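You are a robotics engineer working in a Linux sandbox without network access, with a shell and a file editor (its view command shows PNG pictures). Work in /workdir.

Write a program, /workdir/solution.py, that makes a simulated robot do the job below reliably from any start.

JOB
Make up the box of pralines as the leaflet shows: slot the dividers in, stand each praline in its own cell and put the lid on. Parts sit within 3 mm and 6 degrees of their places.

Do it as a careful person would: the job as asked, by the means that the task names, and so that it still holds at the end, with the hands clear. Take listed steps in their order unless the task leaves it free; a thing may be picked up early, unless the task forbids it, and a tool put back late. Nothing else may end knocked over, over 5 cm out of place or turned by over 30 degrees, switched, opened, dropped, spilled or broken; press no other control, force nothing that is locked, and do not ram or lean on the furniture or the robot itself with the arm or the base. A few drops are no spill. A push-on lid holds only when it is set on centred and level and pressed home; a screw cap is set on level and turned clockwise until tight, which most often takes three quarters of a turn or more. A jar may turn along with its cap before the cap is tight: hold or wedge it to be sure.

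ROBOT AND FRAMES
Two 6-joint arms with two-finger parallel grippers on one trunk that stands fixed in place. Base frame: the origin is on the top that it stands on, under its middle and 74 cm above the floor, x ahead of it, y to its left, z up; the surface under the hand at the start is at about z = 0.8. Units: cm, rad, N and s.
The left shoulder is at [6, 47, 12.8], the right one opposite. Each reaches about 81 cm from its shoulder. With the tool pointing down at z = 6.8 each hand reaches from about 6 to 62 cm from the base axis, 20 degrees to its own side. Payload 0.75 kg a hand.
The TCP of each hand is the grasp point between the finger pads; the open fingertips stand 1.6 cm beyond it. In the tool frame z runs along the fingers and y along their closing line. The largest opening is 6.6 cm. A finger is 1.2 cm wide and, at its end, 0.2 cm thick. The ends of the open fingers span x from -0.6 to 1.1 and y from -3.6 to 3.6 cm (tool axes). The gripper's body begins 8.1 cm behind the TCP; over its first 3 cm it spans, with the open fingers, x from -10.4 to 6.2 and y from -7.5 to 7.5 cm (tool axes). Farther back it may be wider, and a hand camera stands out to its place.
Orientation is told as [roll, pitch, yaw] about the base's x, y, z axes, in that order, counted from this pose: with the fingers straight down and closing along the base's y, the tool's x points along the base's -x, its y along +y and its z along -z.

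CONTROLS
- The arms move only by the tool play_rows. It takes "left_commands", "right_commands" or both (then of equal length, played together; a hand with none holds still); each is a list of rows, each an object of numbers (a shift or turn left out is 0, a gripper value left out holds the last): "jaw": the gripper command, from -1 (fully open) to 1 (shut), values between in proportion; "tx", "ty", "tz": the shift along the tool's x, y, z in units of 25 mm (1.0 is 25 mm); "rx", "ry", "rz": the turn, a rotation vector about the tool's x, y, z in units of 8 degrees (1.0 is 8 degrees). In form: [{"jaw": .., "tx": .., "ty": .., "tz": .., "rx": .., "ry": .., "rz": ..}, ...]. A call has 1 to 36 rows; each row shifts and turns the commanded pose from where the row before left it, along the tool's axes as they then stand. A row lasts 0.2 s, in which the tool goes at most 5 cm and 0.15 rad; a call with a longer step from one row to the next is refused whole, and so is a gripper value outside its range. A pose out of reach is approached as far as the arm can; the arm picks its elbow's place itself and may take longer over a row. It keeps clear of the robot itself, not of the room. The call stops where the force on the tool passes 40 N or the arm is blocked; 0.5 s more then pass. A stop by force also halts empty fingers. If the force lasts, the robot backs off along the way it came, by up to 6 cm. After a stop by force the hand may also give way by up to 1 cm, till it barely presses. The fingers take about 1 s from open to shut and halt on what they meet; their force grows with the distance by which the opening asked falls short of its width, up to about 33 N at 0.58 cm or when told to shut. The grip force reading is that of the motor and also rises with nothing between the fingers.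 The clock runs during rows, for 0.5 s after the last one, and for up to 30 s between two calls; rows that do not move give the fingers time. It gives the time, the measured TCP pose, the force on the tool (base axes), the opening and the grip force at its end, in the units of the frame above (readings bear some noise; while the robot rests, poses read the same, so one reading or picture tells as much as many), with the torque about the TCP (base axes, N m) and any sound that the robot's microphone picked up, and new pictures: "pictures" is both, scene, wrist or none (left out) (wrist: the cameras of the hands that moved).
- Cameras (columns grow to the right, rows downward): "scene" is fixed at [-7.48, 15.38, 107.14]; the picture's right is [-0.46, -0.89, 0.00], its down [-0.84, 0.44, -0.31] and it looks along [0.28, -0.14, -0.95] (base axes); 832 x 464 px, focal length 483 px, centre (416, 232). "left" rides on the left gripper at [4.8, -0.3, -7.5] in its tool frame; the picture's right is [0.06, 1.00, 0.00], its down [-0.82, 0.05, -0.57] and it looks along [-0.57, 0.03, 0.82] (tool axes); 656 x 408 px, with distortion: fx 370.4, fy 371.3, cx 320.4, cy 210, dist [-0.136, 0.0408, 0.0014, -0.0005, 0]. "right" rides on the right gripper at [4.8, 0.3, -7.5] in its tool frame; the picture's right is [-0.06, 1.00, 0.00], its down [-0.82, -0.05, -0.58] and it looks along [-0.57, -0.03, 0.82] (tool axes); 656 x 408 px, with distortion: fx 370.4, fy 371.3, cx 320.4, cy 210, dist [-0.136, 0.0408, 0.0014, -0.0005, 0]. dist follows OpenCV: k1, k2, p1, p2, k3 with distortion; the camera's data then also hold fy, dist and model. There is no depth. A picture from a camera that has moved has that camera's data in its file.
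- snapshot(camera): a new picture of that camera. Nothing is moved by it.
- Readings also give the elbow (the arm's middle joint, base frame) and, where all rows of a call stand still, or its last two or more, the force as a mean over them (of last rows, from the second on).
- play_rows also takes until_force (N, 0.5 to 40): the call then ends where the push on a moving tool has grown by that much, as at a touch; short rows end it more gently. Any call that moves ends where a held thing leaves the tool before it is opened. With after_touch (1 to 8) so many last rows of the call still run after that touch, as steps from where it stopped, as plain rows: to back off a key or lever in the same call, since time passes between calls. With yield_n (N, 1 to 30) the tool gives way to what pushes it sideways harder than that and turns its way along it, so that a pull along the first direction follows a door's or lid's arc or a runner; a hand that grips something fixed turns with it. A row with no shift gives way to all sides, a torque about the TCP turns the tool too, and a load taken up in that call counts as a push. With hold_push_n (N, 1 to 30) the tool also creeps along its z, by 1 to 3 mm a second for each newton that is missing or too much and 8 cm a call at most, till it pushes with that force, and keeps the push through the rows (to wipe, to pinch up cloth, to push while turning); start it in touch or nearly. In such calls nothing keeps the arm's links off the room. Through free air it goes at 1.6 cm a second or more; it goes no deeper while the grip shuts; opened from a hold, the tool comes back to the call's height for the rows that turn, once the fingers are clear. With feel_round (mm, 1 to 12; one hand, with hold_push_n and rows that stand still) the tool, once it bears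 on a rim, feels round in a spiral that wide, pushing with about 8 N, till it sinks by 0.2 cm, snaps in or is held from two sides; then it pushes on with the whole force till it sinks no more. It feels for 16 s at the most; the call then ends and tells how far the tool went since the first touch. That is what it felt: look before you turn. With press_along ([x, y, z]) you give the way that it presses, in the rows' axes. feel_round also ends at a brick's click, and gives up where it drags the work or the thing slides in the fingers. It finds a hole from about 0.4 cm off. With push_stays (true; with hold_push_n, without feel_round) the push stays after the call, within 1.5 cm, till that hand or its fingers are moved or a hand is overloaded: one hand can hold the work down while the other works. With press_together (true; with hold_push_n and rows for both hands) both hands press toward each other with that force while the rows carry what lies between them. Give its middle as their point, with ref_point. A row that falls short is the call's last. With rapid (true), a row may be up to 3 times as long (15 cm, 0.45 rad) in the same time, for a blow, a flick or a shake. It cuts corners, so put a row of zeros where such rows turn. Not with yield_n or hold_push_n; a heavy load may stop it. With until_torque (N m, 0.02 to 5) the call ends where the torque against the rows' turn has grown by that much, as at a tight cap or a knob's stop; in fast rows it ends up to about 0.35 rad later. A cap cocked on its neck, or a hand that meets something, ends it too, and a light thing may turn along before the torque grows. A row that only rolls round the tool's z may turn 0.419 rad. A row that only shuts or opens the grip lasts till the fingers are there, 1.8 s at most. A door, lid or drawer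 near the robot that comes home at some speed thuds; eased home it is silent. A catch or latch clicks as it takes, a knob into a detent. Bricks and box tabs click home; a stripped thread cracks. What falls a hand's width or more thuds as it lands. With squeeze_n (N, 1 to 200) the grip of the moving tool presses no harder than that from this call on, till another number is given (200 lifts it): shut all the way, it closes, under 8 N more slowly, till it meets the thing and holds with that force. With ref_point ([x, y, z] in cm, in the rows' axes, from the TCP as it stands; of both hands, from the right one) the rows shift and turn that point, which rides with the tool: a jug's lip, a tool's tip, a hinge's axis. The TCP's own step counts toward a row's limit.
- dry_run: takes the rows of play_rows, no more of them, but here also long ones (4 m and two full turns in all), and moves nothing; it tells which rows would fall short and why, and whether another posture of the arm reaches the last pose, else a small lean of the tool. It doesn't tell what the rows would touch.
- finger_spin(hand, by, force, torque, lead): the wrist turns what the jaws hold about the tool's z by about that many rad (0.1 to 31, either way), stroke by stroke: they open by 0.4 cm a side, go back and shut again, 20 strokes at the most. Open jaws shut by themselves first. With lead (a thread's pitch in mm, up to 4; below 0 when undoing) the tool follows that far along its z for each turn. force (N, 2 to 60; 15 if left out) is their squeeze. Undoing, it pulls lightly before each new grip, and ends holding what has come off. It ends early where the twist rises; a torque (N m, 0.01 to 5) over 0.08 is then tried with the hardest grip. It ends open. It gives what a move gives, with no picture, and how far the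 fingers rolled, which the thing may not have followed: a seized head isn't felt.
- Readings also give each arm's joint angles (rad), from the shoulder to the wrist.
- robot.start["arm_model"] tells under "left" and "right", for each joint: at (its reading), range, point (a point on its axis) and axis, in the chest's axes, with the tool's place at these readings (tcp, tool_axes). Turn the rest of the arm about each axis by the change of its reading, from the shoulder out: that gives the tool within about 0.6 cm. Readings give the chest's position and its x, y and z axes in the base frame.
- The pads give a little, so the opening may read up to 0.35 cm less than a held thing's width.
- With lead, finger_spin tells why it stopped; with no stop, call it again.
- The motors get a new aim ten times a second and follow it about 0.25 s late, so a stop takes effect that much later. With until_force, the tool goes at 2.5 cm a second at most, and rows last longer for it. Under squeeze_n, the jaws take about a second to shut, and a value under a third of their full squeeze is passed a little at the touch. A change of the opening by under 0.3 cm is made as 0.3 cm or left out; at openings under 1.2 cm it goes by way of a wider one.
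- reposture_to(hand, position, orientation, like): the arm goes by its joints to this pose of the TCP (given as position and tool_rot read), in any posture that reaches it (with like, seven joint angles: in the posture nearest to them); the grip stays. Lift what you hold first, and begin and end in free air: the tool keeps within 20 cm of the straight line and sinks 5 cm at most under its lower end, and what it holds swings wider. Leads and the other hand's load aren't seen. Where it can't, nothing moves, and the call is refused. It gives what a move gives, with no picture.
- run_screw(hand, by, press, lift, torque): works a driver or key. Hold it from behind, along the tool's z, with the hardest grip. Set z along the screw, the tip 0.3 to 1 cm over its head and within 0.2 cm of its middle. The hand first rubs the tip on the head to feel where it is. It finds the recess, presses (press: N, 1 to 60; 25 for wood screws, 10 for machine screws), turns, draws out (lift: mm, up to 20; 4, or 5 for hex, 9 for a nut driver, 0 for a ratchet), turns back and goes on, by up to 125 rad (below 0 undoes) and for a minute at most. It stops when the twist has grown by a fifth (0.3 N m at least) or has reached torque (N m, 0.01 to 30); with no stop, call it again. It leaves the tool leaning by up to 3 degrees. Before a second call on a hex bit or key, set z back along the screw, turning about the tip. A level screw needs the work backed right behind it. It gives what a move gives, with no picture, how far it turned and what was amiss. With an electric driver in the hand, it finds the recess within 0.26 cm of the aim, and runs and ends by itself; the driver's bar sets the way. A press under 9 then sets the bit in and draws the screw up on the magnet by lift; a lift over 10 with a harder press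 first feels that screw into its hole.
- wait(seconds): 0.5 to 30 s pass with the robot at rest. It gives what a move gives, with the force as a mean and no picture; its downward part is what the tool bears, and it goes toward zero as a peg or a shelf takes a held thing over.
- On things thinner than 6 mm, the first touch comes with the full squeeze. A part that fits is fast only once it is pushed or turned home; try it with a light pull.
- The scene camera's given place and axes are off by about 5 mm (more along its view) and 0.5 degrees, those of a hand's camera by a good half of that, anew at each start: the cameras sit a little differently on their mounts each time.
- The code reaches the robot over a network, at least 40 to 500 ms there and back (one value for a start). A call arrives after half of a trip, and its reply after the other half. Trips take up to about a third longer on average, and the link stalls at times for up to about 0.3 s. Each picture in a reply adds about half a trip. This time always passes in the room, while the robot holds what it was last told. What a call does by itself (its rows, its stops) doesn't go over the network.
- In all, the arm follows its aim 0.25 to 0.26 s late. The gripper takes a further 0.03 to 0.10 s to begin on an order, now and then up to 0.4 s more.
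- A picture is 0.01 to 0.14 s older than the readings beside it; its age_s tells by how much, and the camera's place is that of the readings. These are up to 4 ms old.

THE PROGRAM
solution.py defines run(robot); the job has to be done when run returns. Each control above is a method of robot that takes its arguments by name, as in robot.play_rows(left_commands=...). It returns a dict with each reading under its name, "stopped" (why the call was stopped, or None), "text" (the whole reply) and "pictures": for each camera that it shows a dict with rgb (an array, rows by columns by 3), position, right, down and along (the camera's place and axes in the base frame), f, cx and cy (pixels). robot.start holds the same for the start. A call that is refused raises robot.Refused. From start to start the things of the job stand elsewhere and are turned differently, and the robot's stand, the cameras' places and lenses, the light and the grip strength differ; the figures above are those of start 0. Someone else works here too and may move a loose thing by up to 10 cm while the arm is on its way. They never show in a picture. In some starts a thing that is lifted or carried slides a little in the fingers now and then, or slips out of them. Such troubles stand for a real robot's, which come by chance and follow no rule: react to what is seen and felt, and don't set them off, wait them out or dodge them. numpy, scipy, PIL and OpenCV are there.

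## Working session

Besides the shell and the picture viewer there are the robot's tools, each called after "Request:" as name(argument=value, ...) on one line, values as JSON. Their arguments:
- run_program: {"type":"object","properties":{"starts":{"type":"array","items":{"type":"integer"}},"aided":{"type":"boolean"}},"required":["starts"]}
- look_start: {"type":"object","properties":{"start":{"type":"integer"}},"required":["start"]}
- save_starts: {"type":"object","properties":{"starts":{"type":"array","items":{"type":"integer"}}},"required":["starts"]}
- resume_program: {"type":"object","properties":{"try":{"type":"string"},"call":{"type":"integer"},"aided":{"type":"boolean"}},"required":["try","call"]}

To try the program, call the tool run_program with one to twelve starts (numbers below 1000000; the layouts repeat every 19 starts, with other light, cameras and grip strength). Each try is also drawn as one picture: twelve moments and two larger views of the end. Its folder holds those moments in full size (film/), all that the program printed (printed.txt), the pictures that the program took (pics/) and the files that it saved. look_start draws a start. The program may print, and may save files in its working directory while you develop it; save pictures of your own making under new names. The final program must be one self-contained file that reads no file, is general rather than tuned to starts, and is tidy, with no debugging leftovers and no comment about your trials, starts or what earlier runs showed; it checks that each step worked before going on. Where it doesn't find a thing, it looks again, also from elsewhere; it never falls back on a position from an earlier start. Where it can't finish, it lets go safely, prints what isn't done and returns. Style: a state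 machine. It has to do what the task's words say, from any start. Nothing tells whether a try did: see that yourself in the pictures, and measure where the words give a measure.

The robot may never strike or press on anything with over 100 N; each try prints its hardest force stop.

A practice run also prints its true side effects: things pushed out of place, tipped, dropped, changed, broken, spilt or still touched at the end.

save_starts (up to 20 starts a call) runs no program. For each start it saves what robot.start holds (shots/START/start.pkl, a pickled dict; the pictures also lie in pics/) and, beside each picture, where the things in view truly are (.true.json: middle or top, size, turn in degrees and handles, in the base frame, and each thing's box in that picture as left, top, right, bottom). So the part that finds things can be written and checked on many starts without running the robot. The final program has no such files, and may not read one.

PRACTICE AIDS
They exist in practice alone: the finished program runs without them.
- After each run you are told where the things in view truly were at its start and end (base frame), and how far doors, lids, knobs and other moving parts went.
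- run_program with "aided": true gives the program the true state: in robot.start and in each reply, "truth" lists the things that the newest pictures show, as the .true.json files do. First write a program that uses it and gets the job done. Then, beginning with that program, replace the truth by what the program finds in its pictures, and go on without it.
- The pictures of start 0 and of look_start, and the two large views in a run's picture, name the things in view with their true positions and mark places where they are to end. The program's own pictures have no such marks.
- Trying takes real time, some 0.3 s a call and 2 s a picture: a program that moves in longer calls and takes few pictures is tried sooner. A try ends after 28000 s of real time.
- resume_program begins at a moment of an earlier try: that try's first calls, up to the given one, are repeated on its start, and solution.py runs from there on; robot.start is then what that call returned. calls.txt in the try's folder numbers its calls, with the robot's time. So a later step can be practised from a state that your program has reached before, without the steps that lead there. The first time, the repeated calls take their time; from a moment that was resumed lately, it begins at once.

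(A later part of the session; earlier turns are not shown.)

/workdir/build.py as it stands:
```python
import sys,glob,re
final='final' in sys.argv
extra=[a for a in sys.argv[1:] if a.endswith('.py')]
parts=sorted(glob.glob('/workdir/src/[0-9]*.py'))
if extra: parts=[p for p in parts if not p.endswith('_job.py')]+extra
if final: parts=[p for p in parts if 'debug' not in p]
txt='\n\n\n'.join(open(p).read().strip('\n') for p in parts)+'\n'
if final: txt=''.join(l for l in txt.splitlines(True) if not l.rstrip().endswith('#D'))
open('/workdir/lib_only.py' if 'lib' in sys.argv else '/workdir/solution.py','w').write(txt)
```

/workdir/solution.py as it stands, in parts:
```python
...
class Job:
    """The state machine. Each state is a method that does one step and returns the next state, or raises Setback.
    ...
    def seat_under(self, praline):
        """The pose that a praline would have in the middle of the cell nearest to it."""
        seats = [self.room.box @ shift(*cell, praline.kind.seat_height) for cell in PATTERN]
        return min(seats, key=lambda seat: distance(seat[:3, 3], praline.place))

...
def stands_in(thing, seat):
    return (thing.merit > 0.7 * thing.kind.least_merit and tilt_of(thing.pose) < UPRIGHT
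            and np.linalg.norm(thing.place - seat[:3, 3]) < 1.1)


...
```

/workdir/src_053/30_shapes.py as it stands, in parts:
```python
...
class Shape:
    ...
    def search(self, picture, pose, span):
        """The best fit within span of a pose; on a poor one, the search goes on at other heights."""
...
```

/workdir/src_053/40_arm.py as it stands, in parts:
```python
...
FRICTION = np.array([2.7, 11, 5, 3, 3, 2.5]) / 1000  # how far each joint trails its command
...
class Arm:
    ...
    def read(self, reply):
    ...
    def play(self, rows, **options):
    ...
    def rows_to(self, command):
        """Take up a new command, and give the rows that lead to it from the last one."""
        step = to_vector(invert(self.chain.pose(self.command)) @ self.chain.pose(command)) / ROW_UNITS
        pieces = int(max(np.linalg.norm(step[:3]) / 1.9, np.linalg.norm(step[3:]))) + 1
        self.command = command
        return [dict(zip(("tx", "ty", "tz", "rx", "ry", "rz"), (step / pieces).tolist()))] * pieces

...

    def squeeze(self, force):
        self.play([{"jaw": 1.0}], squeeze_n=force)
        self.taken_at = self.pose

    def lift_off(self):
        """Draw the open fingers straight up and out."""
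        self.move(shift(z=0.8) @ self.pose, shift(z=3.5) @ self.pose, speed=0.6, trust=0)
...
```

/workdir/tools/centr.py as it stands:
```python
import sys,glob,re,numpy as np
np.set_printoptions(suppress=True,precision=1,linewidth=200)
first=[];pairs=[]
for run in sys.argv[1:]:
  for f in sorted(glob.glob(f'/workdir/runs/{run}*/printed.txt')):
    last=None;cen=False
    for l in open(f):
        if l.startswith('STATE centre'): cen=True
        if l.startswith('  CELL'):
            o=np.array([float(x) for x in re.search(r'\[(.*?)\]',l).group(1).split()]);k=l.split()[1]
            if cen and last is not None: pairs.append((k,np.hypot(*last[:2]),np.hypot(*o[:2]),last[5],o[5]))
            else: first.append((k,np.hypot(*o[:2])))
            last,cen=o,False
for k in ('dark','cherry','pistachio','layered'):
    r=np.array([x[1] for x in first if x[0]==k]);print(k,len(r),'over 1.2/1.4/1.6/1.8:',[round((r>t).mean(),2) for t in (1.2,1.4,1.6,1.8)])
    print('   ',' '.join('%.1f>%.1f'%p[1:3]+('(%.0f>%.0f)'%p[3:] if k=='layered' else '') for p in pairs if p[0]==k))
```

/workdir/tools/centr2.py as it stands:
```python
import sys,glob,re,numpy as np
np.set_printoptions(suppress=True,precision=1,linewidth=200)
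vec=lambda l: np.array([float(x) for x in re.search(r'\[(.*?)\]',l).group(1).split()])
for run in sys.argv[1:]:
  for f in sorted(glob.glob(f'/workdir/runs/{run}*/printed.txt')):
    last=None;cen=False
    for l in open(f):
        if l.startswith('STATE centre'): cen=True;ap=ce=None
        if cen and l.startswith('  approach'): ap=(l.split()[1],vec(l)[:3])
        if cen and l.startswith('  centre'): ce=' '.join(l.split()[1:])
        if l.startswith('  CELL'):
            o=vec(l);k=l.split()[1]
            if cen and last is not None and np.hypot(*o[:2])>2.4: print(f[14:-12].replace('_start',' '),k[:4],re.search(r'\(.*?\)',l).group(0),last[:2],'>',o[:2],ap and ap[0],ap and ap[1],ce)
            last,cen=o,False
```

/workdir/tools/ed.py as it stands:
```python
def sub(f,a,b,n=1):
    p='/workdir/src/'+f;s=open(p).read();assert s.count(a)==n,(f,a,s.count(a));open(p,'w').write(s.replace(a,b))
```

```bash
cd /workdir && python - <<'EOF'
exec(open('tools/ed.py').read())
sub('40_arm.py','''    def squeeze(self, force):
        self.play([{"jaw": 1.0}], squeeze_n=force)
''','''    def squeeze(self, force):
        """Shut the fingers. The joints that swing the tool sideways lose their lead first, or they would creep on."""
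        leading = self.ways * [1, 0, 0, 1, 0, 1]
        self.ways = self.ways - leading
        self.play(self.rows_to(self.command - leading * FRICTION) + [{"jaw": 1.0}], squeeze_n=force)
''')
EOF
cat > exp_centre2.py <<'EOF'

_needs = Job.needs_centring
def needs(self):
    seat = self.seat_under(self.thing)
    return _needs(self) or bool(self.unchecked) and stands_in(self.thing, seat) and self.centrings < 2
Job.needs_centring = needs
EOF
python build.py && cat exp_centre2.py >> solution.py && python -c "import ast;ast.parse(open('solution.py').read())"
```

```text
(no output)
```

Request:
run_program(starts=[57016,57002], aided=true)

```text
start 57016: the program ran to its end; ended at 2790 s after 1110 calls; force stops 0; side effects: none; picture: runs/057_start57016/film.png
truly, at the start (base frame, cm): long divider middle [20.9, 36.0, 1.7], turned -90.0 degrees; long divider middle [23.7, 36.0, 1.7], turned -90.0 degrees; short divider middle [26.5, 36.0, 1.7], turned -90.0 degrees; short divider middle [29.3, 36.0, 1.7], turned -90.0 degrees; short divider middle [32.1, 36.0, 1.7], turned -90.0 degrees; dark praline middle [16.5, -5.3, 1.2], turned -5.0 degrees; dark praline middle [45.0, -29.4, 1.2], turned -94.0 degrees; dark praline middle [17.4, -32.4, 1.2], turned 73.0 degrees; dark praline middle [14.0, -11.3, 1.2], turned -174.0 degrees; cherry praline middle [33.8, -26.2, 2.7], turned 31.0 degrees; cherry praline middle [13.1, 4.2, 1.3], turned -3.0 degrees; cherry praline middle [15.7, -18.7, 1.3], turned 11.0 degrees; cherry praline middle [36.6, -13.9, 2.7], turned 20.0 degrees; pistachio praline middle [46.1, 14.7, 1.2], turned -86.0 degrees; pistachio praline middle [27.8, -17.0, 2.6], turned 123.0 degrees; layered praline middle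 [34.2, -34.9, 1.2], turned -142.0 degrees
truly, at the end (base frame, cm): long divider middle [33.0, 10.0, 2.1], turned -90.0 degrees; long divider middle [29.0, 10.0, 2.1], turned -90.0 degrees; short divider middle [30.9, 6.1, 2.1], turned 0.0 degrees; short divider middle [31.0, 10.0, 2.1], turned 0.0 degrees; short divider middle [31.0, 14.0, 2.1], turned 0.0 degrees; dark praline middle [27.1, 16.0, 2.4], turned 21.0 degrees; dark praline middle [31.0, 8.1, 2.4], turned -66.0 degrees; dark praline middle [31.0, 11.9, 2.4], turned 118.0 degrees; dark praline middle [35.1, 4.0, 2.4], turned 152.0 degrees; cherry praline middle [27.0, 4.0, 2.5], turned 89.0 degrees; cherry praline middle [35.0, 16.0, 2.5], turned 35.0 degrees; cherry praline middle [31.0, 4.0, 2.5], turned -28.0 degrees; cherry praline middle [31.0, 16.0, 2.5], turned 82.0 degrees; pistachio praline middle [27.0, 12.0, 2.4], turned -121.0 degrees; pistachio praline middle [35.0, 7.9, 2.4], turned 122.0 degrees; layered praline middle [35.0, 11.9, 2.4], turned 180.0 degrees

start 57002: the program ran to its end; ended at 2834 s after 1245 calls; force stops 0; side effects: none; picture: runs/057_start57002/film.png
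truly, at the start (base frame, cm): long divider middle [20.9, 36.0, 1.7], turned -90.0 degrees; long divider middle [23.7, 36.0, 1.7], turned -90.0 degrees; short divider middle [26.5, 36.0, 1.7], turned -90.0 degrees; short divider middle [29.3, 36.0, 1.7], turned -90.0 degrees; short divider middle [32.1, 36.0, 1.7], turned -90.0 degrees; dark praline middle [49.1, 1.4, 1.2], turned -140.0 degrees; dark praline middle [42.7, -35.0, 1.2], turned 162.0 degrees; dark praline middle [43.4, -9.4, 1.2], turned 29.0 degrees; dark praline middle [35.5, -26.6, 2.6], turned 141.0 degrees; cherry praline middle [35.4, -14.7, 2.7], turned 142.0 degrees; cherry praline middle [19.2, -9.7, 1.3], turned -171.0 degrees; cherry praline middle [12.3, -5.3, 1.3], turned 55.0 degrees; cherry praline middle [12.5, -17.6, 1.3], turned -17.0 degrees; pistachio praline middle [32.0, -6.8, 2.6], turned 147.0 degrees; pistachio praline middle [18.9, -21.5, 1.2], turned 102.0 degrees; layered praline middle [43.9, -2.4, 1.2], turned 8.0 degrees
truly, at the end (base frame, cm): long divider middle [33.1, 10.0, 2.1], turned -90.0 degrees; long divider middle [29.1, 10.0, 2.1], turned -90.0 degrees; short divider middle [31.1, 5.9, 2.1], turned 0.0 degrees; short divider middle [31.1, 9.9, 2.1], turned 0.0 degrees; short divider middle [31.1, 13.9, 2.1], turned 0.0 degrees; dark praline middle [27.1, 15.9, 2.4], turned -155.0 degrees; dark praline middle [31.2, 12.0, 2.4], turned -170.0 degrees; dark praline middle [35.2, 3.9, 2.4], turned 74.0 degrees; dark praline middle [31.1, 7.8, 2.4], turned 151.0 degrees; cherry praline middle [27.1, 3.9, 2.5], turned 147.0 degrees; cherry praline middle [31.1, 3.9, 2.5], turned -124.0 degrees; cherry praline middle [35.1, 16.0, 2.5], turned 0.0 degrees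; cherry praline middle [31.0, 16.0, 2.5], turned -4.0 degrees; pistachio praline middle [27.1, 11.8, 2.4], turned 131.0 degrees; pistachio praline middle [35.1, 7.7, 2.4], turned -127.0 degrees; layered praline middle [35.1, 11.9, 2.4], turned 0.0 degrees
```

```bash
cd /workdir && cp solution_053.py solution.py; cat >> tools/centr.py <<'EOF'
a=np.array([p[2] for p in pairs]);print('after centring',len(a),'rms %.2f'%np.sqrt((a**2).mean()),'over 1.5/1.8/2.5',[int((a>t).sum()) for t in (1.5,1.8,2.5)],np.sort(a)[-6:])
a=np.array([p[1] for p in first]);print('after put',len(a),'rms %.2f'%np.sqrt((a**2).mean()),'over 1.5/1.8/2.5',[int((a>t).sum()) for t in (1.5,1.8,2.5)],np.sort(a)[-6:])
EOF
python tools/centr.py 055 | tail -2; python tools/centr.py 057 | tail -2; grep -hE "^Setback|^Not done|made up|VALUE" runs/057*/printed.txt; for r in 055 057; do grep -h "^  grip" runs/$r*/printed.txt | grep tips | awk '{print $3}' | sort -n | tail -4 | tr '\n' ' '; echo; grep -h "^  centre" runs/$r*/printed.txt | awk '{print $5}' | sort -n | tail -4 | tr '\n' ' '; echo; done
```

```text
after centring 60 rms 1.45 over 1.5/1.8/2.5 [14, 11, 7] [3.  3.  3.  3.1 3.1 3.7]
after put 27 rms 1.72 over 1.5/1.8/2.5 [8, 6, 2] [2.  2.  2.2 2.5 2.5 5.9]
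after centring 62 rms 1.77 over 1.5/1.8/2.5 [14, 12, 10] [3.6 3.7 4.  4.2 5.1 5.6]
after put 28 rms 1.10 over 1.5/1.8/2.5 [5, 1, 1] [1.4 1.6 1.6 1.7 1.8 2.6]
Setback: the right arm was stopped: stopped in row 7 (right hand): the held thing left the tool; the commanded pose is now the measured one
Setback: the pistachio praline slipped out of the fingers
The box is made up.
Setback: the right arm was stopped: stopped in row 17 (right hand): the held thing left the tool; the commanded pose is now the measured one
Setback: the cherry praline slipped out of the fingers
The box is made up.
3.9 7.3 7.3 7.4 
5.6 6.8 7.0 7.4 
6.9 7.1 7.2 7.3 
4.2 4.3 4.4 6.5 
```

```bash
cd /workdir; cmp solution.py solution_053.py && echo "solution.py = 053"; python tools/centr2.py 057; python tools/centr.py 057 | grep -v -E "^[a-z]" | cut -c1-330
```

```text
solution.py = 053
057 57002 dark (4.0, -6.0) [ 1.4 -0.6] > [-2.8  2.3] 1 [ 0.5 -0.2  0.8] right 0.85 1.84 3.7
057 57002 dark (4.0, -6.0) [-2.8  2.3] > [-4.5  3.2] 3 [ 0.6 -0.1  0.5] right 0.85 1.84 0.8
057 57002 dark (4.0, -6.0) [-4.5  3.2] > [-3.1  2.9] 3 [0.2 0.5 0.6] right 0.85 1.82 2.8
057 57002 dark (4.0, -6.0) [-3.1  2.9] > [-2.4  2.7] 1 [-0.1 -0.6  0.6] right 0.85 1.92 4.3
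057 57002 dark (0.0, 2.0) [-0.4 -1.1] > [1.2 2.6] 4 [-0.4 -0.5  0.2] left 0.75 2.04 1.6
057 57002 pist (4.0, -2.0) [0.7 1.9] > [1.2 3.8] 3 [ 0.6  0.5 -0.1] left 0.4 2.74 3.2
057 57002 laye (4.0, 2.0) [-0.3 -0.1] > [-3.7 -0.1] 1 [ 0.3 -0.1 -0.7] left 0.4 2.28 3.2
057 57016 dark (0.0, -2.0) [ 0.3 -0.4] > [-0.5  2.7] 5 [ 0.5 -1.2 -0.7] left 0.6 2.39 2.8
057 57016 cher (4.0, 6.0) [-1.1 -0.6] > [-4.4 -2.6] 5 [ 1.4 -0.4  0.3] left 0.7 2.39 2.6
057 57016 cher (0.0, -6.0) [1.1 1.3] > [-1.9 -1.8] 5 [0.5 1.5 1. ] left 0.7 2.39 2.5
    0.8>0.1 0.1>0.4 1.6>3.6 3.6>5.6 5.6>4.2 4.2>3.6 3.6>0.1 1.3>0.8 0.8>1.1 1.0>0.6 0.6>1.4 1.2>2.9 2.9>1.3 1.1>0.1 0.1>0.3 1.0>1.9 1.9>0.1 0.3>1.1 1.1>0.1 0.5>2.7 2.7>0.6 1.0>0.8 0.8>0.4
    0.2>0.8 0.8>0.6 0.3>0.8 0.8>0.3 0.6>0.2 0.2>0.1 0.3>1.3 1.3>0.5 1.6>1.3 1.3>5.1 5.1>0.6 1.2>0.7 0.7>0.3 0.7>1.7 1.7>2.5 2.5>0.4 0.4>1.6 1.6>0.4
    1.1>0.7 0.7>0.6 0.6>0.5 0.5>0.4 1.8>2.0 2.0>4.0 4.0>1.4 1.0>1.2 1.2>0.7 0.4>0.6 0.6>0.5
    1.7>1.1(0>0) 1.1>0.2(0>-0) 0.3>3.7(0>-0) 3.7>0.9(-0>-0) 0.9>0.9(-0>-0) 0.9>0.5(-0>0) 1.4>1.3(-1>0) 1.3>0.8(0>0) 2.6>1.3(1>0) 1.3>0.7(0>0)
```

```bash
cd /workdir && cat > tools/centr3.py <<'EOF'
import sys,glob,re,numpy as np
np.set_printoptions(suppress=True,precision=1,linewidth=200)
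vec=lambda l: np.array([float(x) for x in re.search(r'\[(.*?)\]',l).group(1).split()])
good=[]
for run in sys.argv[1:]:
  for f in sorted(glob.glob(f'/workdir/runs/{run}*/printed.txt')):
    last=None;cen=False
    for l in open(f):
        if l.startswith('STATE centre'): cen=True;lo=None
        if cen and lo is None and l.startswith('  locate'): lo=l.split()[2:5],vec(l)
        if l.startswith('  CELL'):
            o=vec(l);k=l.split()[1]
            if cen and lo:
                if np.hypot(*o[:2])>2.4: print(f[14:-12].replace('_start',' '),k[:4],re.search(r'\(.*?\)',l).group(0),'>',o[:2],'locate',*lo[0],lo[1])
                else: good.append([float(lo[0][1]),float(lo[0][2]),np.hypot(*lo[1][:2])])
            last,cen=o,False
np.set_printoptions(precision=2);print(np.percentile(good,[0,10,50,90],axis=0).T)
EOF
python tools/centr3.py 055 057; sed -n '/    def fit(self/,/^class BoxShape/p' src/30_shapes.py | grep -v '#D' | head -75
```

```text
055 57002 dark (4.0, -6.0) > [ 1.5 -2.7] locate 102 0.9 181 [0.1 0.9 0.3]
055 57002 dark (0.0, 2.0) > [-1.8 -1.6] locate 164 0.85 237 [-0.9  0.6 -0.9]
055 57016 dark (0.0, -2.0) > [-1.6  2.5] locate 120 0.88 196 [-0.4  0.9  0.4]
055 57016 dark (0.0, -2.0) > [-1.7  2.5] locate 128 0.81 229 [0.4 0.  0.4]
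055 57016 cher (-4.0, -6.0) > [1.5 2. ] locate 203 0.86 149 [-1.5  0.7  0.3]
055 57016 laye (4.0, 2.0) > [-2.7 -1.4] locate 439 0.86 181 [ 0.1 -0.9  0.3]
055 57016 pist (4.0, -2.0) > [1.1 3.5] locate 461 0.7 94 [-2.5 -1.2  0.5]
055 57016 pist (4.0, -2.0) > [1.  2.9] locate 469 0.67 78 [-2.2 -0.2  0.3]
057 57002 dark (4.0, -6.0) > [-2.8  2.3] locate 79 0.9 229 [-0.4  1.3 -0.2]
057 57002 dark (4.0, -6.0) > [-4.5  3.2] locate 83 0.86 175 [-1.3  1.6 -0. ]
057 57002 dark (4.0, -6.0) > [-3.1  2.9] locate 87 0.88 189 [-1.3  1.7 -0. ]
057 57002 dark (4.0, -6.0) > [-2.4  2.7] locate 91 0.85 171 [-1.4  1.9 -0. ]
057 57002 dark (0.0, 2.0) > [1.2 2.6] locate 248 0.84 171 [-0.2 -0.8 -1. ]
057 57002 pist (4.0, -2.0) > [1.2 3.8] locate 289 0.81 131 [-2.2 -1.4 -1.2]
057 57002 laye (4.0, 2.0) > [-3.7 -0.1] locate 321 0.89 173 [-0.8  0.7 -1.4]
057 57016 dark (0.0, -2.0) > [-0.5  2.7] locate 95 0.74 202 [1.3 1.1 0.4]
057 57016 cher (4.0, 6.0) > [-4.4 -2.6] locate 136 0.91 174 [-0.3 -0.9  0.6]
057 57016 cher (0.0, -6.0) > [-1.9 -1.8] locate 172 0.85 150 [-1.8 -1.   0.1]
[[  0.64   0.74   0.85   0.92]
 [ 64.   106.9  152.5  218.1 ]
 [  0.22   0.48   1.23   2.31]]
    def fit(self, picture, pose, leeway=(3.0, 0.15), reaches=(8, 6, 4, 3, 2, 2)):
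        return fit_edges(picture, self.channel(picture), lambda at: self.visible_edges(picture, at),
                         pose, np.repeat(leeway, 3), reaches)

    def search(self, picture, pose, span):
        """The best fit within span of a pose; on a poor one, the search goes on at other heights."""
        step, fits = 2.5 * pose[2, 3] / picture.focal[0], []
        turns = [turn(z=yaw) for yaw, in lattice((0.016 * span, 0.016 * span))]
        for rise in np.array([0, 0.3, -0.3, 0.6, -0.6, 0.9, -0.9]) * span:
            start = shift(*(rise * unit(-pose[:3, 3]))) @ pose
            start = match_edges(picture, self.channel(picture), self.visible_edges(picture, start, 0.6), start,
                                lattice((span, step), (span, step), (0, 1)), turns)
            fits.append(self.fit(picture, start))
            if fits[-1].share > 0.87:
                break
        return max(fits, key=lambda fit: fit.share * (fit.agreeing > 40))


class BoxShape(Shape):
```

```bash
cd /workdir && cmp solution.py solution_053.py && echo same && wc -l solution.py && python tools/lint.py; ls v | tail -5
```

```text
same
2061 solution.py
once: ['run']
undefined: set()
attrs never read: {'state'}
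longest [119, 120, 120, 120, 120] 0
room132.png
sc0.png
sc1.png
sc2.png
t7.txt
```

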